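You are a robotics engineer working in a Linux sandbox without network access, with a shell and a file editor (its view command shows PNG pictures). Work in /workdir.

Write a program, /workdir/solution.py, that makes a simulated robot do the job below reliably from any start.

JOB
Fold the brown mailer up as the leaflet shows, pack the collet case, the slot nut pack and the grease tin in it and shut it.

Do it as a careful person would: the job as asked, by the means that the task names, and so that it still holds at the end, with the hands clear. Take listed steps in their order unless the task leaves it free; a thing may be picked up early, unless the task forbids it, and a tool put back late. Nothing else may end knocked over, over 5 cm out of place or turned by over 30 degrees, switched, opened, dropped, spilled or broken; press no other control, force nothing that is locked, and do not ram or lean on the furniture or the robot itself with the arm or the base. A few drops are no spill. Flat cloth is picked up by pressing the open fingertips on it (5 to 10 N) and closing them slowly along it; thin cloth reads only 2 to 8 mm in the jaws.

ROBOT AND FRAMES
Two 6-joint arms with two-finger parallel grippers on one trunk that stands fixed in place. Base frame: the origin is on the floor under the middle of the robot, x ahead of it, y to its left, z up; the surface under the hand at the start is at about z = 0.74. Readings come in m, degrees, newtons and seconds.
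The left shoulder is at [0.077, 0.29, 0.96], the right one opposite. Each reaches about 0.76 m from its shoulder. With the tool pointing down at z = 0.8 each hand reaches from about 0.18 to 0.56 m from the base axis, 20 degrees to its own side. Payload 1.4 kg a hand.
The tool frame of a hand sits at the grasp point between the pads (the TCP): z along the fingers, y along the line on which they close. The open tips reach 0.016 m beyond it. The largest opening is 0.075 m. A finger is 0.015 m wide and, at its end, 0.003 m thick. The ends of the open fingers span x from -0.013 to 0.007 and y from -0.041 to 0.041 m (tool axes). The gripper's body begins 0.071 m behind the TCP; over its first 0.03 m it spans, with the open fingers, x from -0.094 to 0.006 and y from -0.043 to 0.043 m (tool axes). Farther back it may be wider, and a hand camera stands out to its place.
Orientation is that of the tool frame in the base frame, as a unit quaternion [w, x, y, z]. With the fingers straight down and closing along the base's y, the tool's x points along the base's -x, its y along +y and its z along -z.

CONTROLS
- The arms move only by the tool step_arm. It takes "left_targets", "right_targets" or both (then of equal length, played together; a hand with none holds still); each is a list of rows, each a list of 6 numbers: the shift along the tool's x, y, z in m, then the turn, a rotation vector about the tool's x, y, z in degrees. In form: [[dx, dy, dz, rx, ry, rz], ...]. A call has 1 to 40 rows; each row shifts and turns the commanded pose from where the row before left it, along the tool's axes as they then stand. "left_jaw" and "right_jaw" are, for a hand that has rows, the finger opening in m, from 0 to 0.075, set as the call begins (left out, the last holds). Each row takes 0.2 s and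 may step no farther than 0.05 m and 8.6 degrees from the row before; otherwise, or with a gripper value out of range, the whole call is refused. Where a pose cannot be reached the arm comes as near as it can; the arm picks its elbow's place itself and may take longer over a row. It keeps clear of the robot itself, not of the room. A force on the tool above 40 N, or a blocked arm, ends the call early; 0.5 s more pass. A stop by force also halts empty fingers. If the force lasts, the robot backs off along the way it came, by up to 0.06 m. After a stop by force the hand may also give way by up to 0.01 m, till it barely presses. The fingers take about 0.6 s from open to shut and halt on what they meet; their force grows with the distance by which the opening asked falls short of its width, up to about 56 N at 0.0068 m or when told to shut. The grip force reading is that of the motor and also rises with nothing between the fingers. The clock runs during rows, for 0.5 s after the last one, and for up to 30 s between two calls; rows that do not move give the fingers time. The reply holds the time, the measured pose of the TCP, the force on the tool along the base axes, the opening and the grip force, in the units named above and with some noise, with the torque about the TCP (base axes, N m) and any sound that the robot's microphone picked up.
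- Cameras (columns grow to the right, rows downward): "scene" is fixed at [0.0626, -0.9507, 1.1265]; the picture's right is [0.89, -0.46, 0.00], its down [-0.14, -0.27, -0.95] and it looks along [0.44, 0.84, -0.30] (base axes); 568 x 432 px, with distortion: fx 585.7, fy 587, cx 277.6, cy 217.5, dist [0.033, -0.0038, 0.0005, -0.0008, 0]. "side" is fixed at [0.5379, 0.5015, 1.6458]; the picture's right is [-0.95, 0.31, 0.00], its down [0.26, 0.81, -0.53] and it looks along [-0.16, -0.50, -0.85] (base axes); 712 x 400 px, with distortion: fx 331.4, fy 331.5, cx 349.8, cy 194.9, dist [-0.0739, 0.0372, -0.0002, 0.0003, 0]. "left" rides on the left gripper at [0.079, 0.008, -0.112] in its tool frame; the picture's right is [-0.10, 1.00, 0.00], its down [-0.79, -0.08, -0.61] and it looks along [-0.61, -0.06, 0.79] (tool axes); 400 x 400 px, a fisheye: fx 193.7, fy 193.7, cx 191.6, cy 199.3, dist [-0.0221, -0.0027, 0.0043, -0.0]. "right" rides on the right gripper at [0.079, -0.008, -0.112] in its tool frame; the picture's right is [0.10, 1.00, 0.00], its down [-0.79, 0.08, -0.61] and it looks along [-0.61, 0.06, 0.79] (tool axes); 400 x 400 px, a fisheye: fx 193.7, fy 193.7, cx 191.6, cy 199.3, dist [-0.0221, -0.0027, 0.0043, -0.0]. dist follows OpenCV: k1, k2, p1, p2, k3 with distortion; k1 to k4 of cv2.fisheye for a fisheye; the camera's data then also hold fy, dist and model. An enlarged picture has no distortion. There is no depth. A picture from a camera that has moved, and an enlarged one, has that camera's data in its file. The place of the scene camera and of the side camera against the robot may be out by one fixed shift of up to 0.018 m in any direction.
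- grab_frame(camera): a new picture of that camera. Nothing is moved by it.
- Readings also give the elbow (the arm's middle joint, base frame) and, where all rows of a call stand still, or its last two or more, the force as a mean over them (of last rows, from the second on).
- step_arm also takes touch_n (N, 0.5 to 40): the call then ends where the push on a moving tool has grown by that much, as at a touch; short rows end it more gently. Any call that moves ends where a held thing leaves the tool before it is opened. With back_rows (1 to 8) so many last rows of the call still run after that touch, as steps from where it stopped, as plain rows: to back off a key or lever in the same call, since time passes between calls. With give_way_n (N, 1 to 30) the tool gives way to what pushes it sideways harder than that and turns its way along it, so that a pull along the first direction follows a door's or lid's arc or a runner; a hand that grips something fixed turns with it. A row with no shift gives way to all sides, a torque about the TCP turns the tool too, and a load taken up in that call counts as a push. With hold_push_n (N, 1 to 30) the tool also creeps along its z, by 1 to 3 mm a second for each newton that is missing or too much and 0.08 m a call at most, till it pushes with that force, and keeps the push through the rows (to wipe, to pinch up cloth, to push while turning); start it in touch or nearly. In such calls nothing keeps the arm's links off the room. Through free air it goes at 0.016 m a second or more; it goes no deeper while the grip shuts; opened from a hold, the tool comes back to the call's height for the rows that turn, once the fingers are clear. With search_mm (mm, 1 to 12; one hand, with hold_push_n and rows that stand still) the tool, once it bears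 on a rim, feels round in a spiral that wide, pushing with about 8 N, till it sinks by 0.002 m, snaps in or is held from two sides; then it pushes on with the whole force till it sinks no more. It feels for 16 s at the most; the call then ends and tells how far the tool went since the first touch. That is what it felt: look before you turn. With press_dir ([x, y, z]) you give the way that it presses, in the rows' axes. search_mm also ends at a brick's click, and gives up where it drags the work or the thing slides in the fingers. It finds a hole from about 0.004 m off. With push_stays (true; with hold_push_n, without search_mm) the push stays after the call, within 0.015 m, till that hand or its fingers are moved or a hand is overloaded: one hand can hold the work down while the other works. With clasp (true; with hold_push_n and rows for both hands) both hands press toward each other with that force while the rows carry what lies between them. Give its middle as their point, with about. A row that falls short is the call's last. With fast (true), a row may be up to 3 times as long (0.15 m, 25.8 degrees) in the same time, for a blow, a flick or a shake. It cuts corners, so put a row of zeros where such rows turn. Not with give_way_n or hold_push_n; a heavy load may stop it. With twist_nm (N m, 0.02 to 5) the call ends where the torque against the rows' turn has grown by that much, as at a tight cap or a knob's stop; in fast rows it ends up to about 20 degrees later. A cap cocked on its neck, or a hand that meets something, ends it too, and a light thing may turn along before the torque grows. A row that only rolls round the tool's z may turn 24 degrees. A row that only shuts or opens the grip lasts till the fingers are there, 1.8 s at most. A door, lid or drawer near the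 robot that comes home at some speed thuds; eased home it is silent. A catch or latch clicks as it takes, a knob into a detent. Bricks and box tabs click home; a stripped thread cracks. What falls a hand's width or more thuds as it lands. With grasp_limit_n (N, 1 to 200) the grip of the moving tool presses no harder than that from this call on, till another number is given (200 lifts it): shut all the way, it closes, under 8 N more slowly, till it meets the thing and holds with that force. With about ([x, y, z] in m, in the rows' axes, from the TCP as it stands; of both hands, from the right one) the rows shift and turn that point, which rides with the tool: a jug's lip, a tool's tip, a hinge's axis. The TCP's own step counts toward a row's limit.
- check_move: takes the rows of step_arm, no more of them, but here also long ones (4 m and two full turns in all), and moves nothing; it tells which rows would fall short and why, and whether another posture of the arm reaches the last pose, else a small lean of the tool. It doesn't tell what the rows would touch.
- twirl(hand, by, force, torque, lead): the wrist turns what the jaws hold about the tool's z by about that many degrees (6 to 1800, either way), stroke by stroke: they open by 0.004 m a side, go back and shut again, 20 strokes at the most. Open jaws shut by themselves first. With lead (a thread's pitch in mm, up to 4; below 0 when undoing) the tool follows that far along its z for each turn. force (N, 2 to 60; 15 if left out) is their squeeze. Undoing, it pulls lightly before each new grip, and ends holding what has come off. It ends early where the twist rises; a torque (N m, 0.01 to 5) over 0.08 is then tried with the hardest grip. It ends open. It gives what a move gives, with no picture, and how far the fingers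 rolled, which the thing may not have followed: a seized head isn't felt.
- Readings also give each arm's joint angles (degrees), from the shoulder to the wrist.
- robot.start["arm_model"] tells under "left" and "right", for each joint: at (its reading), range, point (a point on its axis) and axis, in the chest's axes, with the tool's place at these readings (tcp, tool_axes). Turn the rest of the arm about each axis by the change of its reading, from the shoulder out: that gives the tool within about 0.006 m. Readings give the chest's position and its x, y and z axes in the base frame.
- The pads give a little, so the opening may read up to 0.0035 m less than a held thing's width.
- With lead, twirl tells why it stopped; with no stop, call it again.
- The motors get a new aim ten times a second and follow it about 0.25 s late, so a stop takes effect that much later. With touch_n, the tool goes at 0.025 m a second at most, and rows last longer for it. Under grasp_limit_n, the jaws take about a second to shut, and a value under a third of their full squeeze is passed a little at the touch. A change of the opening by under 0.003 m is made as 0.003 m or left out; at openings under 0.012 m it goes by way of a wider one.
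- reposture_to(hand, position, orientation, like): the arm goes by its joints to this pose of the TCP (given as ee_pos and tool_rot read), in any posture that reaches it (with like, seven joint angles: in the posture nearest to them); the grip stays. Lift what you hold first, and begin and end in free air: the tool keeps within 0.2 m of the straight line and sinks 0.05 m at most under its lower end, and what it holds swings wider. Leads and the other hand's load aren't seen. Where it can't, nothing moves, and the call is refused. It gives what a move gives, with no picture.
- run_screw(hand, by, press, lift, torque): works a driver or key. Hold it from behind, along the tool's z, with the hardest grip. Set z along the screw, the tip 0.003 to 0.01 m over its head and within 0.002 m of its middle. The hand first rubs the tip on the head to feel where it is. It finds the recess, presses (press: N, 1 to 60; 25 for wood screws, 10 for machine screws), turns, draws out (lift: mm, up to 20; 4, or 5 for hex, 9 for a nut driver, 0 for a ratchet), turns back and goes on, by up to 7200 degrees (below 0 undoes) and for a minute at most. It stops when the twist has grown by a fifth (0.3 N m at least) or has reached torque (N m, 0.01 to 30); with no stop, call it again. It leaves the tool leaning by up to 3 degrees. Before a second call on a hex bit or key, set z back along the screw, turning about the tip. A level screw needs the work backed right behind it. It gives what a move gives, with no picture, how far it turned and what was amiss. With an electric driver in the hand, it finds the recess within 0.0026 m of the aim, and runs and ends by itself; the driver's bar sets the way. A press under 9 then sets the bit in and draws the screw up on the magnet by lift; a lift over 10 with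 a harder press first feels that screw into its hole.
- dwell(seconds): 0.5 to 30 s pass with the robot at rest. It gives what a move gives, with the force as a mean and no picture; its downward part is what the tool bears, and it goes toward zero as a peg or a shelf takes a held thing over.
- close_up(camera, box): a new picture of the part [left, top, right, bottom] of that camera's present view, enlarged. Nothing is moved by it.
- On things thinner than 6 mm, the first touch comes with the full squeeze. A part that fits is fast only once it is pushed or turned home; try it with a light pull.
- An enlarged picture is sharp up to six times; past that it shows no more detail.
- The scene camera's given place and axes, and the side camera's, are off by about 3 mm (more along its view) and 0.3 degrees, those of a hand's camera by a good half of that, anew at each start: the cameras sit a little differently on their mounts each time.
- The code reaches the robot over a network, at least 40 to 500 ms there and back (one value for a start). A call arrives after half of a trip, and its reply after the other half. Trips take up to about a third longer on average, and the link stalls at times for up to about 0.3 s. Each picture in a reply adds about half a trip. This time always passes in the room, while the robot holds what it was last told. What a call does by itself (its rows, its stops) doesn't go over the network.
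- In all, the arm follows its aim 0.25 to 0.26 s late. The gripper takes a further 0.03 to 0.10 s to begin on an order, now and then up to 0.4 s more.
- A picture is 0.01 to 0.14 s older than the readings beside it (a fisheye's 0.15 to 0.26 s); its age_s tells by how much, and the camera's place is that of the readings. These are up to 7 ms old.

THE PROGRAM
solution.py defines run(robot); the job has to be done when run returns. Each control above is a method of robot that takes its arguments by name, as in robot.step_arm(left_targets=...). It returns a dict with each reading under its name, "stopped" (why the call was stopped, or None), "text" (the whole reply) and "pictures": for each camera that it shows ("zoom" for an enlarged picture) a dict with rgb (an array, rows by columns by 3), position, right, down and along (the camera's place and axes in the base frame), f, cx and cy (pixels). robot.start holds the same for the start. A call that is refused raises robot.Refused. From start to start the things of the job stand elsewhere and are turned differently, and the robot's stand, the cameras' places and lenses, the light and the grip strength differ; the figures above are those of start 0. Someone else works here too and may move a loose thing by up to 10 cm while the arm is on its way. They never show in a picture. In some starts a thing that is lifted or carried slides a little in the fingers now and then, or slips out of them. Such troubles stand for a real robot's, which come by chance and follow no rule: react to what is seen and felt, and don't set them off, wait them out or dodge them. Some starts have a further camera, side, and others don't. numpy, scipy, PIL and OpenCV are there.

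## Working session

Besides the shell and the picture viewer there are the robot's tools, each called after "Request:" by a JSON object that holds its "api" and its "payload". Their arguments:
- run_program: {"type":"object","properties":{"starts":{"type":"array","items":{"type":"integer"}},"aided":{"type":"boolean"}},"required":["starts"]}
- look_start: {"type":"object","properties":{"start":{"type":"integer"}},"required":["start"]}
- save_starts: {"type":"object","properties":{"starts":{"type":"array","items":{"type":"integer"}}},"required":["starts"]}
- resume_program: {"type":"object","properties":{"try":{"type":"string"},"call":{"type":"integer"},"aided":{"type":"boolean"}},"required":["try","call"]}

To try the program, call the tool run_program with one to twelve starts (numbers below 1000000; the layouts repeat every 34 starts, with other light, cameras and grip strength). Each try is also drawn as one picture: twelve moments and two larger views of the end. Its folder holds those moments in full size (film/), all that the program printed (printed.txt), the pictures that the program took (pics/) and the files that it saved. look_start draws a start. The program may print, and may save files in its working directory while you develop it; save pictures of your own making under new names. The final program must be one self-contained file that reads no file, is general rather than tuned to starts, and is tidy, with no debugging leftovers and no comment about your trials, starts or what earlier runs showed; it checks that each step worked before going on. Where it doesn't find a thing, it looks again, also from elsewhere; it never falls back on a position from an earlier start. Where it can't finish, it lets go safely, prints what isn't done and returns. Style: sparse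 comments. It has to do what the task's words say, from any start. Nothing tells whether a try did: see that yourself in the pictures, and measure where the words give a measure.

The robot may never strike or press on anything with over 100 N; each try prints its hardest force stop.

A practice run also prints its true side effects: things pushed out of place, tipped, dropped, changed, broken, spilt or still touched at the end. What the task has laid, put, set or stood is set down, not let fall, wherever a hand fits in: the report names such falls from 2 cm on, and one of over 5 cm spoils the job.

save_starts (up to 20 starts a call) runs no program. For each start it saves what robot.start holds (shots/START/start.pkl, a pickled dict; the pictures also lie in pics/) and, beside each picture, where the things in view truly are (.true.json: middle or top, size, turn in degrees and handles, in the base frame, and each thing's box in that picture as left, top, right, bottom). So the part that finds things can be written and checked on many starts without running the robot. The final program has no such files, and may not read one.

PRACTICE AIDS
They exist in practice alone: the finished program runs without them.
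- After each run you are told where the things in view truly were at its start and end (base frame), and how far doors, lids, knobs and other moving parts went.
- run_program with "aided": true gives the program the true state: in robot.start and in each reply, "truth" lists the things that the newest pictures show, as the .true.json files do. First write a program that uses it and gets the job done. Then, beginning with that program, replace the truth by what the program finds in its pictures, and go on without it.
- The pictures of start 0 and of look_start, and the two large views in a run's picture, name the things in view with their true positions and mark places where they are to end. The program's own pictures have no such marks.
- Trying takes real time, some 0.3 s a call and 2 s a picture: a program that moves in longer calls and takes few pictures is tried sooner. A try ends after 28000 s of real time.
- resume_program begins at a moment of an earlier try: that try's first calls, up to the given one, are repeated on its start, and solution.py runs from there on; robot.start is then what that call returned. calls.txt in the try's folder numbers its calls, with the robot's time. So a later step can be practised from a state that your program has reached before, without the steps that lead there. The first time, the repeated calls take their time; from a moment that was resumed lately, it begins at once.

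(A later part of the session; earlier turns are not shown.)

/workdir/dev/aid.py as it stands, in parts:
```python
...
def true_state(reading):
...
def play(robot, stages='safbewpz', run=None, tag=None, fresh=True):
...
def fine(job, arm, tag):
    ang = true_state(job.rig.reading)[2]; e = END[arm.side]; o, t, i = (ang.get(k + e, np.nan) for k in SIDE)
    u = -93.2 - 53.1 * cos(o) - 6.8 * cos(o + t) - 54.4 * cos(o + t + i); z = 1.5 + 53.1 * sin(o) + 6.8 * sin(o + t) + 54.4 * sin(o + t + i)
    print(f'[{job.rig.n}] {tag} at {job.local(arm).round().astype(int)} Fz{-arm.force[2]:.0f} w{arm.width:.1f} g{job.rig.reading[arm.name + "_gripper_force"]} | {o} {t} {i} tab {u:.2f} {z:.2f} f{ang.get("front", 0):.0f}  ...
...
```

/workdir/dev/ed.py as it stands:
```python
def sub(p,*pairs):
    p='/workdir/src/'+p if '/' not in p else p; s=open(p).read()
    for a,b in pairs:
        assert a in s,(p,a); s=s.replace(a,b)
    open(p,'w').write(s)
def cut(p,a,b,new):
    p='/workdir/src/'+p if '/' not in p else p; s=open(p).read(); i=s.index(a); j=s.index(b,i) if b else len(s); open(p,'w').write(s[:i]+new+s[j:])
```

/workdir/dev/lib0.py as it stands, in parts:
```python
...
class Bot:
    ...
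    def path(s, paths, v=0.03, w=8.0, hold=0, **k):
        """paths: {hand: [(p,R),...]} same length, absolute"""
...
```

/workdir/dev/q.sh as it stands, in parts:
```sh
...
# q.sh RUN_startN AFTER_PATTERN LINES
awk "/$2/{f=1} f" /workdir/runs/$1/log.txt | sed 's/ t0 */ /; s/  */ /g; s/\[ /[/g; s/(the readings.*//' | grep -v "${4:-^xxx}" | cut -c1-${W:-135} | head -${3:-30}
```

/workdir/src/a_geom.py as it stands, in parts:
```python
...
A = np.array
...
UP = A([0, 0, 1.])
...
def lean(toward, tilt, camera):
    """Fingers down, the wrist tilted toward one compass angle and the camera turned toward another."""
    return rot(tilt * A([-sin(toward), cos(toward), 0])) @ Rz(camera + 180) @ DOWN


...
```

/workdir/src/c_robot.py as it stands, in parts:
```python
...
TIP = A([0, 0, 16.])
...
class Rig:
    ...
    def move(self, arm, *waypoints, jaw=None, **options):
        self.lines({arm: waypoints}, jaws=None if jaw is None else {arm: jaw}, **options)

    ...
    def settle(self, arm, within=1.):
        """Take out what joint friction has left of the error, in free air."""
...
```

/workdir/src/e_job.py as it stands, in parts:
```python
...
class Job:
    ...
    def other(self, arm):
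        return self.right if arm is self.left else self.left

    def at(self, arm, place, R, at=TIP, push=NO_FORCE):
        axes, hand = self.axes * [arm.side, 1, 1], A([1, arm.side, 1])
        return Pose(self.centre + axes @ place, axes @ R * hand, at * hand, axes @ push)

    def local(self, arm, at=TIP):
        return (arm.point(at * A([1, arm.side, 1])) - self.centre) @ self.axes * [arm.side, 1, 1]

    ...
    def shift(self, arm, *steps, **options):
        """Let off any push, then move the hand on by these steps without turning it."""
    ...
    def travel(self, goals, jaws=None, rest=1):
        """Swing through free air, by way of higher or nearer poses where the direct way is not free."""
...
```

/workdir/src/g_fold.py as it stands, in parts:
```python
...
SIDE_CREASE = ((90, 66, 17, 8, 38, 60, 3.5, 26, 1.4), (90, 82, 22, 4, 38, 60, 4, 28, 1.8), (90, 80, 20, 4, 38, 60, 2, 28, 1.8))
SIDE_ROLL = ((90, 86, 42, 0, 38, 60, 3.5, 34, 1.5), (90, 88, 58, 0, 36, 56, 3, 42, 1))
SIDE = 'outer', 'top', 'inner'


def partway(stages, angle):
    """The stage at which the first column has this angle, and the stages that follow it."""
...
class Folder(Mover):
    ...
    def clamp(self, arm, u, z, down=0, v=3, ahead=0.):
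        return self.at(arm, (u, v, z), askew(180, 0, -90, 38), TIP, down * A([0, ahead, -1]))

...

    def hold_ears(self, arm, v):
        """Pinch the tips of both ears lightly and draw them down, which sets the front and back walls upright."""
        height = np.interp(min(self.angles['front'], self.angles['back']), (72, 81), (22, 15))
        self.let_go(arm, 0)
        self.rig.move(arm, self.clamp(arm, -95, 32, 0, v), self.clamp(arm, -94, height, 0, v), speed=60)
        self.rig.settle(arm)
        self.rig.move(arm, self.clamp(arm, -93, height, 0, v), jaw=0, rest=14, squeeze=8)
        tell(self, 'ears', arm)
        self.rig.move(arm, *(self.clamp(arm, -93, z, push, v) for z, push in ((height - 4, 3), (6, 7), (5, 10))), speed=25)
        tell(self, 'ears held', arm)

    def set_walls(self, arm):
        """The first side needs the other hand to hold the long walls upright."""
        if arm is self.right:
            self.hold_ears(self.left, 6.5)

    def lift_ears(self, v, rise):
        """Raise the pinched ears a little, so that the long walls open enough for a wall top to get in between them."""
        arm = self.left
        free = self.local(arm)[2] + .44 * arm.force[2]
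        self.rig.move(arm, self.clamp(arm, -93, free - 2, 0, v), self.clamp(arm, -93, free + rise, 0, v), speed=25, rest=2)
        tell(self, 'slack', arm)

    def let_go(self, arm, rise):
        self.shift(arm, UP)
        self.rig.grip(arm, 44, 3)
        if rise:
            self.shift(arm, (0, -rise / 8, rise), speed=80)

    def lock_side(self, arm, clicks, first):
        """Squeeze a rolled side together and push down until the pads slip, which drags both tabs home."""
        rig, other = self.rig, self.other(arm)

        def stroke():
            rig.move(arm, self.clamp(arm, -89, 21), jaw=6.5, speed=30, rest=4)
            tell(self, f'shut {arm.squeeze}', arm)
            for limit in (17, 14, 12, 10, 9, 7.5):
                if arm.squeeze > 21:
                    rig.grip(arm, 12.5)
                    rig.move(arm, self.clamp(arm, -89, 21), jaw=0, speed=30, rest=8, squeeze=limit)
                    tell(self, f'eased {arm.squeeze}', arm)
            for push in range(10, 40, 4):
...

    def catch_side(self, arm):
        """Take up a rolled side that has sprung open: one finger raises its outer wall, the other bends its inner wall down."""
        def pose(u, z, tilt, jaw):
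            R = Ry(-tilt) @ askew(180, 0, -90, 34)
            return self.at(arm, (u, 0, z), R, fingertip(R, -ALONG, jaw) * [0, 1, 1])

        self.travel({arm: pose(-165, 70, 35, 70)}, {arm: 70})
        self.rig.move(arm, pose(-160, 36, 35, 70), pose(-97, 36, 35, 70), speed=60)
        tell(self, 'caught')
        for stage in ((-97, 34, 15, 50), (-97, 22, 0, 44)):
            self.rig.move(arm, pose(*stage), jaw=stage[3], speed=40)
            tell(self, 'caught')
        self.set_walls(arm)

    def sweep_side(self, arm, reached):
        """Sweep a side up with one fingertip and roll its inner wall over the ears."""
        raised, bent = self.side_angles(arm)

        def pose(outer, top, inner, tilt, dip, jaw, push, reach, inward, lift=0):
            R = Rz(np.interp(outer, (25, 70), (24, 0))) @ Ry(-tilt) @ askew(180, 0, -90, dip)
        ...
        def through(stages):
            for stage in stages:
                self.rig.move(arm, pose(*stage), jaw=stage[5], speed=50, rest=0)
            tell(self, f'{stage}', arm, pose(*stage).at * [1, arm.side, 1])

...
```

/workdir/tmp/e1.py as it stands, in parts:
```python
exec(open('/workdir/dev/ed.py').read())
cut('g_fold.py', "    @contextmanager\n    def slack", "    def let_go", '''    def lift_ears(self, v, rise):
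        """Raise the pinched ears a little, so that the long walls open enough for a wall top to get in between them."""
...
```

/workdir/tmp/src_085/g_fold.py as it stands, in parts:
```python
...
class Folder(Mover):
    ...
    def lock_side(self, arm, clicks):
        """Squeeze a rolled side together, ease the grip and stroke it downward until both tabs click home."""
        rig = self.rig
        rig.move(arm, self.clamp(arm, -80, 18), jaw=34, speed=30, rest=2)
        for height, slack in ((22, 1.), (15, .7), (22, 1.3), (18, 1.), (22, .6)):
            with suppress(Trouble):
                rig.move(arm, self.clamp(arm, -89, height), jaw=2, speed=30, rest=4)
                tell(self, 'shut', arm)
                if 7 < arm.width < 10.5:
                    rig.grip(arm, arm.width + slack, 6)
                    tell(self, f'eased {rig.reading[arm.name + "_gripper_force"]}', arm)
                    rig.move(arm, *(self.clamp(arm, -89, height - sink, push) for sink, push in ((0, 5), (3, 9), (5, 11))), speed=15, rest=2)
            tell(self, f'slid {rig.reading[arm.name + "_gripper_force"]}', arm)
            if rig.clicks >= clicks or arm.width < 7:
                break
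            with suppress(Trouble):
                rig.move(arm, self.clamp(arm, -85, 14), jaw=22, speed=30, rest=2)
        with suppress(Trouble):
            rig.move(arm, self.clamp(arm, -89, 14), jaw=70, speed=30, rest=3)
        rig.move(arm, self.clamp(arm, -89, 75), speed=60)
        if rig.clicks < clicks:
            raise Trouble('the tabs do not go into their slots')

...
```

```bash
cd /workdir; cat src/a_geom.py src/c_robot.py
```

```text
"""Fold the roll-end mailer, pack the three things in it and shut it.

Lengths are in mm and angles in degrees; world z is 0 on the table top.
"""
import re
from contextlib import suppress

import cv2
import numpy as np
from scipy.ndimage import map_coordinates
from scipy.optimize import least_squares
from scipy.spatial.transform import Rotation

A = np.array
TABLE = A([0, 0, 740.])
UP = A([0, 0, 1.])


class Trouble(Exception):
    """A move or a step has gone wrong."""


# ---------------------------------------------------------------- geometry
def sin(a):
    return np.sin(np.radians(a))


def cos(a):
    return np.cos(np.radians(a))


def unit(v):
    return A(v, float) / np.linalg.norm(v)


def wrap(a):
    return (a + 180) % 360 - 180


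def rot(v):
    return cv2.Rodrigues(np.radians(A(v, float)))[0]


def rotvec(R):
    return np.degrees(Rotation.from_matrix(R).as_rotvec())


def Rx(a):
    return rot([a, 0, 0])


def Ry(a):
    return rot([0, a, 0])


def Rz(a):
    return rot([0, 0, a])


def aim(z, x):
    """Tool orientation with the fingers along z and the camera toward x."""
    z = unit(z)
    x = unit(x - z * np.dot(x, z))
    return np.c_[x, np.cross(z, x), z]


# ---------------------------------------------------------------- arm kinematics
LEFT, RIGHT = 1, -1
DOWN = np.diag([-1., 1, -1])
FLANGE = A([[0, 0, 1.], [0, 1, 0], [-1, 0, 0]])
WRIST = A([44, 0, 166.5])
LOW = A([-148, -88, 16, -88, 2, -118.])
HIGH = A([173, 118, 175, 88, 178, 118.])
STIFFNESS = A([80, 80, 80, 10, 10, 10.]) * 1000 * np.pi / 180


def forward(side, q):
    """Tool place and orientation, and a point and the axis of each joint."""
    p = A([60, 300 * side, 220.])
    points, axes = [p], [-side * UP]
    R = Rz(-side * q[0])
    for link, bend in (((20, 0, 0), q[1]), ((0, 0, 264), q[2] - 90), ((245, 0, 60), q[3])):
        p = p + R @ link
        points.append(p)
        axes.append(R[:, 1])
        R = R @ Ry(bend)
    p = p + R[:, 0] * 74
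    axes.append(side * R[:, 2])
    R = R @ Rz(side * (q[4] - 90))
    axes.append(-side * R[:, 0])
    R = R @ Rx(-side * q[5]) @ FLANGE
    return p + R @ WRIST, R, A(points + [p, p]), A(axes)


def inverse(side, p, R):
    """Joint angles for a tool pose; out of reach, the third is below its range."""
    w = p - R @ WRIST - [60, 300 * side, 220]
    turn = np.degrees(np.arctan2(w[1], w[0]))
    M = Rz(-turn) @ R @ FLANGE.T
    pitch = np.arctan2(-M[2, 0], M[0, 0])
    r, z = np.hypot(w[0], w[1]) - 20 - 74 * np.cos(pitch), w[2] + 74 * np.sin(pitch)
    upper, lower = 264, np.hypot(245, 60)
    c = (r * r + z * z - upper ** 2 - lower ** 2) / (2 * upper * lower)
    elbow = np.arccos(np.clip(c, -1, 1))
    q2 = np.arctan2(r, z) - np.arctan2(lower * np.sin(elbow), upper + lower * np.cos(elbow))
    q3 = elbow + np.arctan2(60, 245)
    q = np.degrees([0, q2, q3, pitch - q2 - q3 + np.pi / 2, np.pi / 2 + side * np.arcsin(np.clip(M[1, 0], -1, 1)),
                    -side * np.arctan2(-M[1, 2], M[1, 1])])
    q[0] = -side * turn
    if c > 1:
        q[2] -= 20 * (c - 1)
    return q


def in_range(side, q, at):
    """Joint angles with the wrist's within their ranges; the others keep the tool point `at` in its place."""
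    p, R = forward(side, q)[:2]
    place, q = p + R @ at, np.r_[q[:3], np.clip(q, LOW, HIGH)[3:]]
    for _ in range(3):
        p, R, points, axes = forward(side, q)
        miss = place - p - R @ at
        if miss @ miss > .01:
            q[:3] += np.degrees(np.linalg.lstsq(np.cross(axes, p + R @ at - points)[:3].T, miss, rcond=.05)[0])
    return q


def leeway(q):
    """Degrees left to the nearest joint limit or to the stretched arm."""
    return min((q - LOW).min(), (HIGH - q).min(), q[2] - 24)


def hull(side, q, jaw):
    """Centres and radii of spheres that cover the fingers, the gripper, its camera and the wrist."""
    p, R, points, axes = forward(side, q)
    half = A([(0, jaw / 2, 10, 8), (-18, jaw / 2 + 4, -8, 10), (-45, jaw / 2 + 5, -26, 12), (-82, 34, -62, 22), (-10, 32, -70, 18)])
    hand = np.vstack([half, half * (1, -1, 1, 1), (81, 8 * side, -122, 26), (-44, 0, -125, 36)])
    wrist = points[4], points[4] + side * axes[4] * 80, points[3], (2 * points[3] + points[2]) / 3
    return np.vstack([p + hand[:, :3] @ R.T, wrist]), np.r_[hand[:, 3], 42, 52, 48, 36]


def lean(toward, tilt, camera):
    """Fingers down, the wrist tilted toward one compass angle and the camera turned toward another."""
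    return rot(tilt * A([-sin(toward), cos(toward), 0])) @ Rz(camera + 180) @ DOWN


def askew(outward, tilt, camera, dip):
    """Jaws along a compass direction and tilted that way, then dipped toward the camera."""
    return rot(dip * A([-sin(camera), cos(camera), 0])) @ lean(outward, tilt, camera)


def fingertip(R, way, jaw):
    """Lower corner of the pad of that finger which lies toward `way`."""
    return A([6, np.sign(R[:, 1] @ way) * jaw / 2, 16])


# ---------------------------------------------------------------- the arms
BACKLASH = A([.16, .04, 0, .03, .08, .03])
SAG = A([0, .04, .085, .34, .3, 0]) * 9.8e-3
BENCH = A([380, 0, 0.])
TIP = A([0, 0, 16.])
NO_FORCE = np.zeros(3)


def true_pose(side, q, way, fix):
    """Where the tool is at joint readings q; fix holds the offsets of the joints and of the base."""
    p, R, points, axes = forward(side, q)
    weight = np.zeros(6)
    for centre, kg, last in (((points[1] + points[2]) / 2, 1.5, 2), ((points[2] + points[3]) / 2, 1., 3),
                             (points[4], .8, 4), (p - R @ [30, 0, 90], .6, 6)):
        lever = centre - points[:last]
        weight[:last] += kg * (axes[:last, 1] * lever[:, 0] - axes[:last, 0] * lever[:, 1])
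    p, R = forward(side, q + fix[:6] + SAG * weight - BACKLASH * way)[:2]
    tilt = rot(fix[9:12])
    return BENCH + tilt @ (p - BENCH) + fix[6:9], tilt @ R


class Arm:
    """One arm: its calibration, its joint friction and the pose last commanded."""

    def __init__(self, name, side, reading):
        self.name, self.side = name, side
        self.fix = np.zeros(18)
        self.lag = {1: A([.22, .55, .55, .3, .55, .43]), -1: A([.22, 1.05, .3, .65, .38, .5])}
        self.way = np.zeros(6)
        self.read(reading)
        (p, R), picture = self.shown, reading['pictures'][name]
        self.mount = R.T @ (A(picture['position']) * 1000 - TABLE - p), R.T @ np.c_[picture['right'], picture['down'], picture['along']]
        self.jaw, self.adrift, self.gentle, self.balance = self.width, False, False, None
        self.reset()

    def read(self, reading):
        w, x, y, z = reading[self.name + '_tool_rot']
        self.shown = A(reading[self.name + '_ee_pos']) * 1000 - TABLE, Rotation.from_quat([x, y, z, w]).as_matrix()
        self.q = inverse(self.side, *self.shown)
        self.width, self.squeeze = reading[self.name + '_width'] * 1000, reading[self.name + '_gripper_force']
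        self.force = A(reading.get(self.name + '_mean force', reading[self.name + '_wrist_force']))

    def reset(self):
        self.sent, self.goal, self.trim = self.shown, self.q, np.zeros(6)
        self.push = NO_FORCE

    def pose(self, q=None):
        return true_pose(self.side, self.q if q is None else q, self.way, self.fix)

    def point(self, at=TIP):
        p, R = self.pose()
        return p + R @ at

    def solve(self, p, R):
        """Joint readings at which the tool truly has this pose."""
        pa, Ra = p, R
        for _ in range(3):
            q = inverse(self.side, pa, Ra)
            pt, Rt = self.pose(q)
            pa, Ra = pa + p - pt, R @ Rt.T @ Ra
        return inverse(self.side, pa, Ra)

    def row(self, q, at=TIP, push=NO_FORCE):
        """Command that brings the joints to q against their friction, while the tool point pushes."""
        step = q - self.goal
        turned = (abs(step) > .06) & (np.sign(step) != self.way)
        self.way = np.where(turned, np.sign(step), self.way)
        self.trim = np.where(turned, 0, self.trim)
        self.goal, self.push = q, push
        p, R, points, axes = forward(self.side, q)
        load = np.cross(axes, p + R @ at - points) @ push / STIFFNESS
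        lead = np.where(self.way > 0, self.lag[1], self.lag[-1]) * self.way
        return forward(self.side, np.clip(q + load + lead + self.trim, LOW - 1, HIGH + 1))[:2]

    def learn_lag(self):
        """After a move through free air, see how far each joint trails its command."""
        behind = (inverse(self.side, *self.sent) - self.q) * self.way
        for way, lag in self.lag.items():
            lag += np.where(self.way == way, np.clip(behind - lag, -.6, .6) * .25, 0)


class Pose:
    """The tool point `at` (tool axes) at `place` with orientation R, pushing with `push` newtons."""

    def __init__(self, place, R, at=TIP, push=NO_FORCE):
        self.place, self.R, self.at, self.push = A(place, float), R, A(at, float), A(push, float)

    def tool(self):
        return self.place - self.R @ self.at, self.R


class Rig:
    """Both arms, moved along true world poses."""

    def __init__(self, robot):
        self.robot = robot
        self.left, self.right = Arm('left', LEFT, robot.start), Arm('right', RIGHT, robot.start)
        self.arms = self.left, self.right
        self.reading = robot.start
        self.clicks = 0

    def call(self, control, **arguments):
        reply = getattr(self.robot, control)(**arguments)
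        if 'left_ee_pos' in reply:
            self.reading = reply
            self.clicks += sum(line.count('click') for line in reply['text'].split('\n') if 'heard' in line)
            for arm in self.arms:
                arm.read(reply)
        return reply

    def send(self, poses, jaws=None, squeeze=None):
        """Play lists of commanded poses, one list for each arm; `squeeze` limits the grip until the jaws are next set."""
        poses, options = {arm: list(seq) for arm, seq in poses.items()}, {}
        count = max(map(len, poses.values()))
        rows, path = {arm: [] for arm in poses}, {arm: [arm.sent] for arm in poses}
        for i in range(count):
            steps = {arm: (path[arm][-1], seq[min(i, len(seq) - 1)]) for arm, seq in poses.items()}
            n = max(1 + int(max(np.linalg.norm(p - p0) / 48, np.linalg.norm(rotvec(R0.T @ R)) / 8.3))
                    for (p0, R0), (p, R) in steps.values())
            for arm, ((p0, R0), (p, R)) in steps.items():
                turn = rotvec(R0.T @ R) / n
                for k in range(1, n + 1):
                    rows[arm].append(np.r_[path[arm][-1][1].T @ (p - p0) / n / 1000, turn].tolist())
                    path[arm].append((p0 + (p - p0) * k / n, R0 @ rot(turn * k)))
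        for arm, jaw in (jaws or {}).items():
            arm.jaw = float(np.clip(jaw, 0, 75))
            options[arm.name + '_jaw'] = arm.jaw / 1000
            if arm.gentle or squeeze:
                options['grasp_limit_n'], arm.gentle = squeeze or 200, bool(squeeze)
        for first in range(0, max(map(len, rows.values())), 40):
            targets = {arm.name + '_targets': seq[first:first + 40] for arm, seq in rows.items()}
            reply = self.call('step_arm', **targets, **options)
            short = re.search(r'out of reach.*?row (\d+)', reply['text'])
            if reply['stopped'] or short:
                for arm in self.arms if reply['stopped'] else poses:
                    arm.reset()
                    arm.adrift = True
                    if not reply['stopped']:
                        arm.sent = path[arm][first + int(short[1]) - 1]
                raise Trouble(reply['stopped'] or 'a pose is out of reach')
        for arm in poses:
            arm.sent = path[arm][-1]
        for arm in poses:
            if np.linalg.norm(arm.pose(arm.goal)[0] - arm.pose()[0]) > 25 + 6 * np.linalg.norm(arm.push):
                arm.adrift = True
                if np.linalg.norm(arm.force) < 3:
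                    arm.reset()
                raise Trouble(f'the {arm.name} hand is not where it was sent')

    def lines(self, paths, speed=100, jaws=None, rest=1, squeeze=None):
        """Straight lines through each arm's waypoints, in step, at `speed` mm a second."""
        rows = {arm: [] for arm in paths}
        last = {arm: (*arm.pose(arm.goal), arm.push) for arm in paths}
        for goals in zip(*paths.values()):
            legs, n = {}, 1
            for arm, goal in zip(paths, goals):
                p0, R0, push0 = last[arm]
                start, turn = p0 + R0 @ goal.at, rotvec(R0.T @ goal.R)
                legs[arm], last[arm] = (goal, start, R0, turn, push0), (*goal.tool(), goal.push)
                n = max(n, 1 + int(max(np.linalg.norm(goal.place - start) / (speed * .2),
                                       np.linalg.norm(turn) / min(6, 2 + speed / 25),
                                       np.linalg.norm(goal.push - push0) / (.8 + .25 * np.linalg.norm(push0)))))
            for arm, (goal, start, R0, turn, push0) in legs.items():
                for s in np.arange(1, n + 1) / n:
                    R = R0 @ rot(turn * s)
                    q = arm.solve(start + (goal.place - start) * s - R @ goal.at, R)
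                    if leeway(q) < -11:
                        raise Trouble(f'the {arm.name} arm cannot reach')
                    rows[arm].append(arm.row(in_range(arm.side, q, goal.at), goal.at, push0 + (goal.push - push0) * s))
        self.send({arm: seq + seq[-1:] * rest for arm, seq in rows.items()}, jaws, squeeze)

    def move(self, arm, *waypoints, jaw=None, **options):
        self.lines({arm: waypoints}, jaws=None if jaw is None else {arm: jaw}, **options)

    def swing(self, goals, jaws=None, rest=1):
        """Joint-wise move through free air to one pose for each arm."""
        def rows(arm):
            q0, (p, R) = arm.goal, goals[arm].tool()
            q1 = arm.solve(p, R)
            n = 1 + int(max(abs(q1 - q0).max() / 7, np.linalg.norm(p - arm.pose(q0)[0]) / 35))
            way = [arm.row(q0 + (q1 - q0) * s) for s in np.arange(1, n + 1) / n]
            return way + way[-1:] * rest

        self.send({arm: rows(arm) for arm in goals}, jaws)
        for arm in goals:
            if arm.adrift and np.linalg.norm(arm.force) < 15:
                self.resync(arm)
                self.send({arm: rows(arm)})

    def resync(self, arm):
        """After a stop the robot's command is only roughly known: set it outright, in free air."""
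        p, R = arm.shown
        x, y, z, w = Rotation.from_matrix(R).as_quat()
        with suppress(self.robot.Refused):
            reply = self.call('reposture_to', hand=arm.name, position=((p + TABLE + UP * 8) / 1000).tolist(),
                              orientation=[w, x, y, z], like=np.insert(arm.q, 2, 0).tolist())
            arm.reset()
            if not reply['stopped']:
                arm.sent, arm.adrift = (p + UP * 8, R), False

    def settle(self, arm, within=1.):
        """Take out what joint friction has left of the error, in free air."""
        for _ in range(3):
            goal = arm.goal
            error = goal - arm.q
            if np.linalg.norm(arm.pose(goal)[0] - arm.pose()[0]) < within or abs(error).max() > 3:
                return
            short = np.sign(error) == arm.way
            arm.trim = arm.trim + np.where(short, error, 0)
            arm.goal = np.where(short | (abs(error) < .12), goal, arm.q)
            self.send({arm: [arm.row(goal)] * 2})

    def grip(self, arm, jaw, rows=4):
        self.send({arm: [arm.sent] * rows}, {arm: jaw})

    def wait(self, seconds):
        self.call('dwell', seconds=seconds)
```

```bash
cd /workdir; cat src/e_job.py; cat dev/off.py
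```

```text
# ---------------------------------------------------------------- the job: where things are, and looking at them
# Poses near the mailer are written for the left hand in the mailer's frame and mirrored for the right.
CORNER = A([6, 0, 16.])
ALONG = A([1, 0, 0.])
MIDDLE = A([0, 45, 0.])
END = {LEFT: 'L', RIGHT: 'R'}
SIGHTS = ((180, 30, -90, 380), (-90, 25, -90, 360), (225, 45, 300, 340), (170, 55, 250, 330), (180, 50, 180, 330),
          (150, 40, 170, 330), (200, 12, 200, 290), (-90, 35, 180, 340), (-20, 20, -90, 280), (200, 25, 320, 300))


def flat(x, y, yaw):
    return np.r_[x, y, yaw, np.zeros(len(CREASES))]


class Job:
    def __init__(self, robot):
        self.rig = Rig(robot)
        self.arms = self.left, self.right = self.rig.arms
        self.views = [View(arm, robot.start['pictures'][arm.name]) for arm in self.arms]
        self.things = [Thing('collet case', 'blue', (64, 42, 20), (49, -3), -10), Thing('slot nut pack', 'white', (56, 38, 22), (-51, -5), 10),
                       Thing('grease tin', 'red', (44, 44, 19), (-2, -12), 0)]
        self.bench, self.stations, self.slips = None, (), []
        self.locate(flat(380, 0, -90))

    def locate(self, state):
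        self.state, self.centre, self.axes = np.r_[state[:2], wrap(state[2]), state[3:]], A([*state[:2], 0]), Rz(state[2])
        self.angles = dict(zip(CREASES, state[3:]))
        points = rims(state)[0]
        self.raised = points[points[:, 2] > 10]

    def other(self, arm):
        return self.right if arm is self.left else self.left

    def at(self, arm, place, R, at=TIP, push=NO_FORCE):
        axes, hand = self.axes * [arm.side, 1, 1], A([1, arm.side, 1])
        return Pose(self.centre + axes @ place, axes @ R * hand, at * hand, axes @ push)

    def local(self, arm, at=TIP):
        return (arm.point(at * A([1, arm.side, 1])) - self.centre) @ self.axes * [arm.side, 1, 1]

    def on_panel(self, arm, name, angles, place, R, at=TIP, push=NO_FORCE, upright=False):
        """A pose given in the flat frame of a panel; an upright hand does not turn with the panel."""
        turn, shift = panel_frames(angles)[name]
        return self.at(arm, turn @ place + shift, R if upright else turn @ R, at, turn @ push)

    def shift(self, arm, *steps, **options):
        """Let off any push, then move the hand on by these steps without turning it."""
        p, R = arm.pose(arm.goal)
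        places = p + R @ TIP + np.cumsum([(0, 0, 0), *steps], 0) * [arm.side, 1, 1] @ self.axes.T
        if arm.push.any():
            with suppress(Trouble):
                self.rig.move(arm, Pose(places[0], R), rest=0)
        self.rig.move(arm, *(Pose(place, R) for place in places[1:]), **options)

    def gaps(self, arm, q, jaw=75, floor=-20, things=()):
        """Least distances of the hand from the room, the robot's mounting plate, the floor, raised panels and things."""
        centres, radii = hull(arm.side, q, jaw)
        x, _, z = centres.T
        plate = np.hypot(np.maximum(x - 150, 0), np.maximum(abs(z - 130) - 35, 0))
        points = np.vstack([self.raised, *(thing.points() for thing in things), UP * 9999])
        loose = np.linalg.norm(centres[:, None] - points, axis=2).min(1)
        return (A([self.bench.room(centres), np.r_[plate[:-4], 4 * [999]], z - floor, loose]) - radii).min(1)

    def ease(self, arm, pose, **more):
        """How freely the arm takes a pose: its room in mm, or twice its leeway in degrees if that is less."""
        q = inverse(arm.side, *pose.tool())
        q = q - arm.fix[:6]
        return 2 * leeway(q) if leeway(q) < 0 else min(2 * leeway(q), *self.gaps(arm, q + arm.fix[:6], **more))

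    def rest(self, arm):
        return Pose((300, 330 * arm.side, 205), lean(180, 0, 180))

    def travel(self, goals, jaws=None, rest=1):
        """Swing through free air, by way of higher or nearer poses where the direct way is not free."""
        def lack(arm, *poses):
            joints = [arm.goal + arm.fix[:6], *(inverse(arm.side, *pose.tool()) for pose in poses)]
            gaps = A([self.gaps(arm, q, floor=25) for a, b in zip(joints, joints[1:]) for q in np.linspace(a, b, 11)])
            return max(0, *np.minimum(gaps[[0, -1]].min(0) - 3, 20) - gaps.min(0), *(-leeway(q) - 4 for q in joints[1:-1]))

        for arm, goal in goals.items():
            p, R = arm.pose(arm.goal)
            up, back = (Pose(p + step, R, np.zeros(3)) for step in (UP * 50, UP * 50 - ALONG * 70))
            over, short = (Pose(goal.place + step, goal.R, goal.at) for step in (UP * 50, UP * 50 - ALONG * 70))
            ways = sorted((first + middle + last for middle in ((), (self.rest(arm),)) for last in ((), (over,), (short,))
                           for first in ((), (up,), (back,))), key=len)
            way = next((way for way in ways if not lack(arm, *way, goal)), None)
            for pose in min(ways, key=lambda way: lack(arm, *way, goal)) if way is None else way:
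                self.rig.swing({arm: pose})
        self.rig.swing(goals, jaws, rest)

    def look(self, arm):
        return View(arm, self.rig.call('grab_frame', camera=arm.name)['pictures'][arm.name])

    def sight(self, arm, target, toward, tilt, camera, distance):
        """A pose from which the hand's camera sees the target above its fingers."""
        R = Rz(-90) * [arm.side, 1, 1] @ lean(toward, tilt, camera) * [1, arm.side, 1]
        return Pose(target, R, arm.mount[0] + A([-.39, 0, .92]) * distance)

    def tour(self, arm):
        """Views of the flat mailer from as many postures of one arm as the room allows."""
        target, views = np.clip(self.centre + self.axes @ MIDDLE, (330, -50, 0), (430, 120, 0)), []
        for sight in SIGHTS:
            poses = (self.sight(arm, target + step, *sight) for step in ((0, 0, 0), (-40, 0, 0), (40, 0, 0), (0, 60, 0), (-40, 60, 0), (-80, 30, 0)))
            pose = next((pose for pose in poses if self.ease(arm, pose, floor=40) > 18 and self.clear_of_leaflet(arm, pose)), None)
            if pose:
                with suppress(Trouble):
                    self.travel({arm: pose}, rest=2)
                    arm.learn_lag()
                    views.append(self.look(arm))
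        self.travel({arm: self.rest(arm)})
        return views

    def look_from_both_sides(self, nearer=0):
        middle, poses = np.clip(self.centre + self.axes @ MIDDLE, (370, -60, 0), (450, 140, 0)), {}
        for arm in self.arms:
            R = askew(90 * arm.side, 30, 180, 8)
            choice = [Pose(middle + (x - nearer, arm.side * 205, 190), R) for x in (25, 0, -25, -50, -75, -100)]
            poses[arm] = max(choice, key=lambda pose: min(self.ease(arm, pose), 20))
        self.travel(poses, {arm: 75 for arm in poses}, rest=2)
        return [self.look(arm) for arm in poses]

    def survey(self):
        """Find the bench and the mailer, and calibrate both arms on the flat mailer."""
        self.bench = Bench(self.views)
        for tries_left in (2, 1, 0):
            self.locate(find_flat_mailer(self.views))
            self.travel({arm: self.rest(arm) for arm in self.arms}, {arm: 75 for arm in self.arms})
            self.views += self.tour(self.left) + self.tour(self.right) + self.look_from_both_sides()
            state = self.state.copy()
            good = calibrate(self.views, state)
            tell(self, f'good {[int(view in good) for view in self.views]}')
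            # The last look of the left hand agrees only if the mailer has lain still all along.
            if min(sum(view.arm is arm for view in good) for arm in self.arms) > 3 and (self.views[-2] in good or not tries_left):
                self.locate(state)
                self.bench = Bench(self.views)
                return
            for arm in self.arms:
                arm.fix = np.zeros(18)
            self.views = self.look_from_both_sides(40)
        raise Trouble('the flat mailer is not seen well enough to calibrate the arms')

    def clear_of_leaflet(self, arm, pose):
        centres, radii = hull(arm.side, inverse(arm.side, *pose.tool()), 75)
        return (self.bench.room(centres) - radii).min() > 50

    def inspect(self, changed=None):
        """Look from both sides and fit the mailer; `changed` gives the expected angle and its spread for creases just worked."""
        before, guess, spread = self.state, self.state.copy(), np.r_[8, 8, 4, np.full(len(CREASES), 2.)]
        for name, (angle, doubt) in (changed or {}).items():
            guess[3 + CREASES.index(name)], spread[3 + CREASES.index(name)] = angle, doubt
        self.locate(guess)
        for nearer in (0, 50, 25):
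            try:
                self.views = self.look_from_both_sides(nearer)
            except Trouble as trouble:
                print(f'looking at the mailer: {trouble}')
                self.back_off()
                continue
            for start, doubt in self.hunches(guess, spread):
                state, wrong = fit_mailer(self.views, start, doubt, np.r_[start[:3], before[3:]])
                tell(self, f'fit {wrong:.3f}') if wrong > .008 else 0
                if wrong < .015:
                    return self.locate(state)
        self.locate(before)
        raise Trouble('the mailer does not look as it should')

    def hunches(self, guess, spread):
        """Where to start fitting the mailer, and how freely: as expected first, then ever farther afield."""
        yield guess, spread
        if abs(guess[3:]).max() < 30:
            yield np.r_[find_flat_mailer(self.views)[:3], guess[3:]], np.maximum(spread, 4)
        yield guess, np.r_[48, 48, 24, spread[3:]]
        yield guess, np.r_[24, 24, 12, np.where(spread[3:] > 0, np.maximum(2 * spread[3:], 12), 0)]

    def back_off(self):
        """Let go and draw both hands out of the work."""
        for arm in sorted(self.arms, key=lambda arm: np.linalg.norm(arm.push)):
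            arm.goal, arm.push = arm.q, NO_FORCE
            if arm.point()[2] < 170 or self.gaps(arm, arm.q).min() < 10:
                with suppress(Trouble):
                    self.rig.send({arm: [arm.row(arm.q)] * 4}, {arm: arm.width + 16})
                place, R = arm.point(), arm.pose()[1]
                back, out = -45 * R[:, 2], A([0, 50 * arm.side, 0])
                ways = [[Pose(place + step, R), Pose(place + step + UP * 60, R)] for step in (back, back / 2 + UP * 20, out + UP * 20, out + 30 * ALONG)]
                with suppress(Trouble):
                    self.rig.move(arm, *max(ways, key=lambda way: min(self.ease(arm, way[1]), self.ease(arm, way[0]) + 20, 15)), speed=60)
            arm.adrift = True

    def attempt(self, what, step, expected, done, tries=3, needed=True):
        """Do a step and look at the mailer, again if need be, until the step's result shows."""
        for _ in range(tries):
            if done():
                return
            try:
                step()
            except Trouble as trouble:
                print(f'{what}: {trouble}')
                self.back_off()
            self.inspect(expected)
        if needed and not done():
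            raise Trouble(f'{what} failed')
exec(open('/workdir/dev/v2.py').read())
def tell(*a, **k): pass
class FakeRig(Rig):
    def __init__(s): pass
def job_from(run, tag):
    d = pickle.load(open(f'/workdir/runs/{run}/state_{tag}.pkl', 'rb'))
    class R0: start = pickle.load(open('/workdir/shots/9/start.pkl', 'rb'))
    job = Closer(R0)
    for o, v in zip([*job.arms, *job.things], d['arms'] + d['things']): o.__dict__.update(v)
    job.bench = Bench.__new__(Bench); job.bench.__dict__.update(d['bench']); job.__dict__.update(d['rest']); job.locate(job.state); job.choose_stations()
    return job
```

```bash
cd /workdir; for s in 103 104 106 107 108 109 124 127 130 133; do echo "== $s"; awk '/ears held/{f=1} f{print; n++} n>=4{exit}' runs/113_start$s/log.txt | sed 's/  */ /g; s/ F \[[^]]*\]//; s/| [0-9-]*,[0-9-]* y[0-9.-]* t[0-9.]*/|/' | cut -c1-150; done; git log --oneline 2>/dev/null | head -3; grep -n "def slack" -A8 tmp/final_112.py
```

```text
== 103
[231] ears held at [-93 3 3] w2.9 | front=91 back=89 beR=90 topR=43 innerR=14
[232] slack at [-93 4 7] w2.9 | 
[235] (90, 80, 20, 4, 38, 60, 2, 28, 1.8) at [-53 -6 52] w59.9 | feL=90 beL=90 outerR=88 topR=91 innerR=12
[236] down at [-94 2 3] w2.8 | 
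== 104
[204] ears held at [-93 5 4] w2.9 | front=92 back=88 beR=90 innerR=13
[205] slack at [-94 3 9] w2.9 | lid=1 topR=44
[208] (90, 80, 20, 4, 38, 60, 2, 28, 1.8) at [-52 -7 56] w59.8 | feL=89 beL=89 topR=72 innerR=27
[209] down at [-95 1 4] w2.7 | innerR=25
== 106
[265] ears held at [-92 3 3] w2.9 | front=88 back=89 beR=90 topR=45
[266] slack at [-93 4 8] w2.9 | 
[269] (90, 80, 20, 4, 38, 60, 2, 28, 1.8) at [-52 -5 54] w59.8 | feL=89 beL=89 outerR=88 topR=90 innerR=9
[270] down at [-92 2 3] w2.9 | 
== 107
[232] ears held at [-95 2 3] w3.4 | front=88 back=91 feL=82 beL=82 beR=90
[233] slack at [-96 4 8] w3.4 | topR=44
[236] (90, 80, 20, 4, 38, 60, 2, 28, 1.8) at [-52 -5 55] w60.0 | front=85 back=89 feL=86 beL=86 outerR=87 topR=87 innerR=13
[237] down at [-96 3 4] w3.0 | back=91
== 108
[235] ears held at [-92 1 3] w2.7 | front=88 back=87 lid=1 beR=90
[236] slack at [-93 3 8] w2.7 | topR=41
[239] (90, 80, 20, 4, 38, 60, 2, 28, 1.8) at [-54 -2 55] w60.0 | outerR=86 topR=88 innerR=13
[240] down at [-93 1 3] w2.7 | 
== 109
[220] ears held at [-93 0 2] w3.0 | front=85 back=92 lid=-1 feL=86 beL=86 beR=90 wingR=-4
[221] slack at [-94 3 8] w2.9 | feL=88 beL=88 wingR=-1 topR=43 innerR=14
[224] (90, 80, 20, 4, 38, 60, 2, 28, 1.8) at [-52 -4 55] w60.0 | feL=89 beL=89 outerR=87 topR=87 innerR=12
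[225] down at [-95 1 3] w2.7 | 
== 124
[230] ears held at [-95 4 6] w2.8 | front=89 back=92 lid=-1 beR=90 wingR=-3 topR=41
[231] slack at [-96 3 12] w2.8 | beL=89 wingR=-2 topR=43 innerR=16
[234] (90, 80, 20, 4, 38, 60, 2, 28, 1.8) at [-52 -4 53] w59.8 | front=88 feL=90 beL=90 feR=89 outerR=88 topR=89 innerR=13
[235] down at [-97 2 5] w2.8 | front=89
== 127
[260] ears held at [-93 3 3] w3.0 | front=90 back=88 feL=86 beL=86 beR=90 topR=41
[261] slack at [-94 4 9] w3.0 | feL=88 beL=88 innerR=16
[264] (90, 80, 20, 4, 38, 60, 2, 28, 1.8) at [-52 -4 51] w59.9 | front=88 feL=90 beL=90 feR=89 outerR=86 topR=92 innerR=14
[265] down at [-95 2 4] w2.9 | 
== 130
[276] ears held at [-94 2 4] w3.0 | back=89 beR=90
[277] slack at [-95 3 9] w3.0 | topR=43 innerR=18
[280] (90, 80, 20, 4, 38, 60, 2, 28, 1.8) at [-54 -4 56] w59.8 | feL=89 beL=89 outerR=87 topR=85 innerR=15
[281] down at [-95 2 5] w2.8 | topR=83
== 133
[295] ears held at [-92 2 4] w2.9 | back=87 beR=90 innerR=13
[296] slack at [-95 4 11] w2.9 | topR=44
[299] (90, 80, 20, 4, 38, 60, 2, 28, 1.8) at [-51 -2 57] w59.8 | feL=89 beL=89 outerR=88 topR=84 innerR=12
[300] down at [-96 -1 4] w2.9 | outerR=87
1490:    def slack(self, arm):
1491-        """Let the long walls of the first side open a little for a while, so that the wall top gets in between them."""
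1492-        rig, other = self.rig, self.left
1493-        if arm is self.right:
1494-            free = self.local(other)[2] + .44 * other.force[2]
1495-            rig.move(other, self.clamp(other, -93, free - 2, 0, 6.5), self.clamp(other, -93, free + 3, 0, 6.5), speed=25, rest=2)
1496-        yield
1497-        if arm is self.right:
1498-            rig.move(other, self.clamp(other, -93, 6, 3, 6.5), self.clamp(other, -93, 5, 8, 6.5), speed=25)
```

```bash
cd /workdir; cat dev/ed.py; python3 - <<'E'
import sys; sys.path.insert(0,'dev')
from ed import *
cut('g_fold.py','    def hold_ears(self, arm, v):','    def let_go(self, arm, rise):','''    def hold_ears(self):
        """Pinch the tips of both left ears lightly and draw them down, which sets the front and back walls upright."""
        rig, arm = self.rig, self.left
        height = np.interp(min(self.angles['front'], self.angles['back']), (72, 81), (22, 15))
        self.let_go(arm, 0)
        rig.move(arm, self.clamp(arm, -95, 32, 0, EAR_TIPS), self.clamp(arm, -94, height, 0, EAR_TIPS), speed=60)
        rig.settle(arm)
        rig.move(arm, self.clamp(arm, -93, height, 0, EAR_TIPS), jaw=0, rest=14, squeeze=8)
        tell(self, 'ears', arm)
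        self.draw_ears((height - 4, 3), (6, 7), (5, 10))

    def draw_ears(self, *steps):
        self.rig.move(self.left, *(self.clamp(self.left, -93, z, push, EAR_TIPS) for z, push in steps), speed=25)
        tell(self, 'ears held', self.left)

    def ease_ears(self):
        """Raise the pinched ears a little, so that the long walls open enough for a wall top to get in between them."""
        free = self.local(self.left)[2] + .44 * self.left.force[2]
        self.draw_ears((free - 2, 0), (free + EASE, 0), (free + EASE, 0))

''')
cut('g_fold.py','        with suppress(Trouble):\n            rig.move(arm, self.clamp(arm, -80, 18)','    def catch_side','''        with suppress(Trouble):
            rig.move(arm, self.clamp(arm, -80, 18), jaw=34, speed=30, rest=2)
        for again in (True, False):
            with suppress(Trouble):
                stroke()
            missed = arm.width < 7
            with suppress(Trouble):
                rig.move(arm, self.clamp(arm, -89, max(self.local(arm)[2], 5)), speed=30)
            if rig.clicks >= clicks or missed or not again:
                break
            with suppress(Trouble):
                rig.move(arm, self.clamp(arm, -89, 21), jaw=12.5, speed=30, rest=2)
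                if first:
                    self.ease_ears()
        with suppress(Trouble):
            rig.move(arm, self.clamp(arm, -89, 18), jaw=60, speed=30, rest=3)
        rig.move(arm, self.clamp(arm, -89, 75), speed=60)
        tell(self, 'slack off')
        if rig.clicks < clicks and not missed:
            self.press_wall(arm, clicks)

    def press_wall(self, arm, clicks):
        """Press on the top of a rolled side with the flat ends of the shut fingers."""
        def pose(z, push=0):
            return self.at(arm, (-91, -4, z), lean(190, 6, 180), TIP, push * A([.04, 0, -1]))

        self.travel({arm: pose(85)}, {arm: 0})
        self.rig.move(arm, pose(66), speed=40)
        self.rig.settle(arm)
        self.rig.move(arm, pose(59), pose(58, 4), speed=25)
        for push in (10, 16, 22, 27):
            if self.rig.clicks < clicks and arm.force[2] < 28:
                self.rig.move(arm, pose(56, push), speed=15, rest=4)
                tell(self, f'slid press {push}', arm)
        self.shift(arm, UP * 30, speed=60)
        tell(self, 'slack off')

''')
sub('g_fold.py',("rig, other = self.rig, self.other(arm)\n\n        def stroke","rig = self.rig\n\n        def stroke"),
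("""            tell(self, 'caught')
        self.set_walls(arm)
""","""            tell(self, 'caught')
        if arm is self.right:
            self.hold_ears()
"""),
("""        self.set_walls(arm)
        if arm is self.right:
            self.lift_ears(6.5, 3)
        through(SIDE_CREASE)
        if arm is self.right:
            self.rig.move(self.left, self.clamp(self.left, -93, 6, 3, 6.5), self.clamp(self.left, -93, 5, 8, 6.5), speed=25)
""","""        if arm is self.right:
            self.hold_ears()
            self.ease_ears()
        through(SIDE_CREASE)
        if arm is self.right:
            self.draw_ears((6, 3), (5, 8))
"""),
("SIDE = 'outer', 'top', 'inner'\n","SIDE = 'outer', 'top', 'inner'\nEAR_TIPS = 8.5\nEASE = 5\n"))
E
cat > dev/x6.py <<'E'
def run(robot):
    global tell, EAR_TIPS, EASE
    EAR_TIPS, EASE = 5.5, 3
    t0 = tell
    def tell(job, tag='', arm=None, *a):
        if tag[:4] in ('shut', 'slid', 'slac', 'ears', 'ease', 'caug') or tag[:3] == '(90':
            ang = true_state(job.rig.reading)[2]; fine(job, job.right, f"{tag[:13]} F{ang.get('front', 0):.1f} B{ang.get('back', 0):.1f} Lz{job.local(job.left)[2]:.1f}")
    Folder.hold_wall = lambda *a: sys.exit()
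    play(robot, 'w', '113_start124', 'e', False); _print('DONE')
E
dev/b.sh dev/x6.py; grep -n set_walls src/*.py
```

```text
def sub(p,*pairs):
    p='/workdir/src/'+p if '/' not in p else p; s=open(p).read()
    for a,b in pairs:
        assert a in s,(p,a); s=s.replace(a,b)
    open(p,'w').write(s)
def cut(p,a,b,new):
    p='/workdir/src/'+p if '/' not in p else p; s=open(p).read(); i=s.index(a); j=s.index(b,i) if b else len(s); open(p,'w').write(s[:i]+new+s[j:])
ok
```

Request:
{"api": "resume_program", "payload": {"try": "113_start124", "call": 198, "aided": true}}

```text
start 124: the program ran to its end; ended at 1092 s after 356 calls; force stops 0; side effects: none; picture: runs/126_start124/film.png
truly, at the start (base frame, m): brown mailer middle [0.352, 0.064, 0.741], turned -93.0 degrees; collet case middle [0.297, -0.332, 0.75], turned 36.0 degrees; brown mailer inside top [0.356, 0.064, 0.743], turned -93.0 degrees; slot nut pack middle [0.28, -0.157, 0.751], turned -6.0 degrees; grease tin middle [0.47, 0.344, 0.749], turned 100.0 degrees; brown mailer left front ear middle [0.278, 0.181, 0.741], turned to -0.0 degrees (shut 90.0, open 0.0); brown mailer left outer wall middle [0.357, 0.184, 0.741], turned to -0.0 degrees (shut 90.0, open 0.0); brown mailer front wall middle [0.272, 0.068, 0.741], turned to 0.0 degrees (shut 90.0, open 0.0); brown mailer left wall top middle [0.358, 0.214, 0.741], turned to 0.0 degrees (shut 90.0, open 0.0); brown mailer left inner wall middle [0.36, 0.243, 0.741], turned to 0.0 degrees (shut 90.0, open 0.0); brown mailer left back ear middle [0.436, 0.174, 0.741], turned to 0.0 degrees (shut 90.0, open 0.0); brown mailer back wall middle [0.432, 0.061, 0.741], turned to -0.0 degrees (shut 90.0, open 0.0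); brown mailer right inner wall middle [0.344, -0.115, 0.741], turned to 0.0 degrees (shut 90.0, open 0.0); brown mailer right wall top middle [0.345, -0.085, 0.741], turned to 0.0 degrees (shut 90.0, open 0.0); brown mailer right outer wall middle [0.347, -0.055, 0.741], turned to -0.0 degrees (shut 90.0, open 0.0); brown mailer right front ear middle [0.268, -0.045, 0.741], turned to -0.0 degrees (shut 90.0, open 0.0)
truly, at the end (base frame, m): brown mailer middle [0.357, 0.091, 0.741], turned -100.0 degrees; collet case middle [0.297, -0.332, 0.75], turned 36.0 degrees; brown mailer inside top [0.361, 0.09, 0.743], turned -100.0 degrees; slot nut pack middle [0.263, -0.212, 0.751], turned 70.0 degrees; grease tin middle [0.528, 0.363, 0.749], turned 99.0 degrees; brown mailer right lid wing middle [0.414, -0.021, 0.846], turned to 0.7 degrees (shut 90.0, open 0.0); brown mailer left lid wing middle [0.447, 0.179, 0.846], turned to 3.8 degrees (shut 90.0, open 0.0); brown mailer right wall top middle [0.336, -0.033, 0.787], turned to 35.7 degrees (shut 90.0, open 0.0); brown mailer tuck flap middle [0.445, 0.076, 0.919], turned to 0.2 degrees (shut 90.0, open 0.0); brown mailer right inner wall middle [0.34, -0.009, 0.798], turned to 74.0 degrees (shut 90.0, open 0.0); brown mailer left inner wall middle [0.387, 0.268, 0.742], turned to -0.1 degrees (shut 90.0, open 0.0); brown mailer left back ear middle [0.411, 0.184, 0.77], turned to 63.9 degrees (shut 90.0, open 0.0); brown mailer right back ear middle [0.377, -0.008, 0.771], turned to 79.5 degrees (shut 90.0, open 0.0); brown mailer left wall top middle [0.382, 0.239, 0.742], turned to 0.1 degrees (shut 90.0, open 0.0); brown mailer lid middle [0.431, 0.079, 0.845], turned to 0.1 degrees (shut 90.0, open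 0.0); brown mailer left front ear middle [0.338, 0.187, 0.77], turned to 86.3 degrees (shut 90.0, open 0.0)
truly, parts that move: brown mailer left front ear turns from 90 (shut) to 0 (open) degrees: -0 at the start, -0 to 93.4 on the way, 86.3 at the end; brown mailer left outer wall turns from 90 (shut) to 0 (open) degrees: -0 at the start, -0 to 2.6 on the way, 0.5 at the end; brown mailer front wall turns from 90 (shut) to 0 (open) degrees: 0 at the start, 0 to 91.9 on the way, 81.8 at the end; brown mailer left wall top turns from 90 (shut) to 0 (open) degrees: 0 at the start, -0.1 to 0.1 on the way, 0.1 at the end; brown mailer left inner wall turns from 90 (shut) to 0 (open) degrees: 0 at the start, -0.2 to 0 on the way, -0.1 at the end; brown mailer left back ear turns from 90 (shut) to 0 (open) degrees: 0 at the start, 0 to 77.9 on the way, 63.9 at the end; brown mailer back wall turns from 90 (shut) to 0 (open) degrees: -0 at the start, -0 to 79.9 on the way, 78.6 at the end; brown mailer right inner wall turns from 90 (shut) to 0 (open) degrees: 0 at the start, 0 to 124.3 on the way, 74 at the end
[546] slack off F83.7 B78.2 Lz18.1 at [-89  -5  85] Fz-0 w0.0 g37.1 | 52.2 35.7 74.1 tab -74.26 67.06 f84 b78
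[554] seen [352.2  97.2 -99.1] err [-4.8  6.2  0.9] feL=86/82 beL=64/77 beR=80/83 topR=36/50 innerR=74/63
FAILED Trouble('rolling a side wall in failed') [('fold_sides', 1726), ('attempt', 948)]

DONE
```

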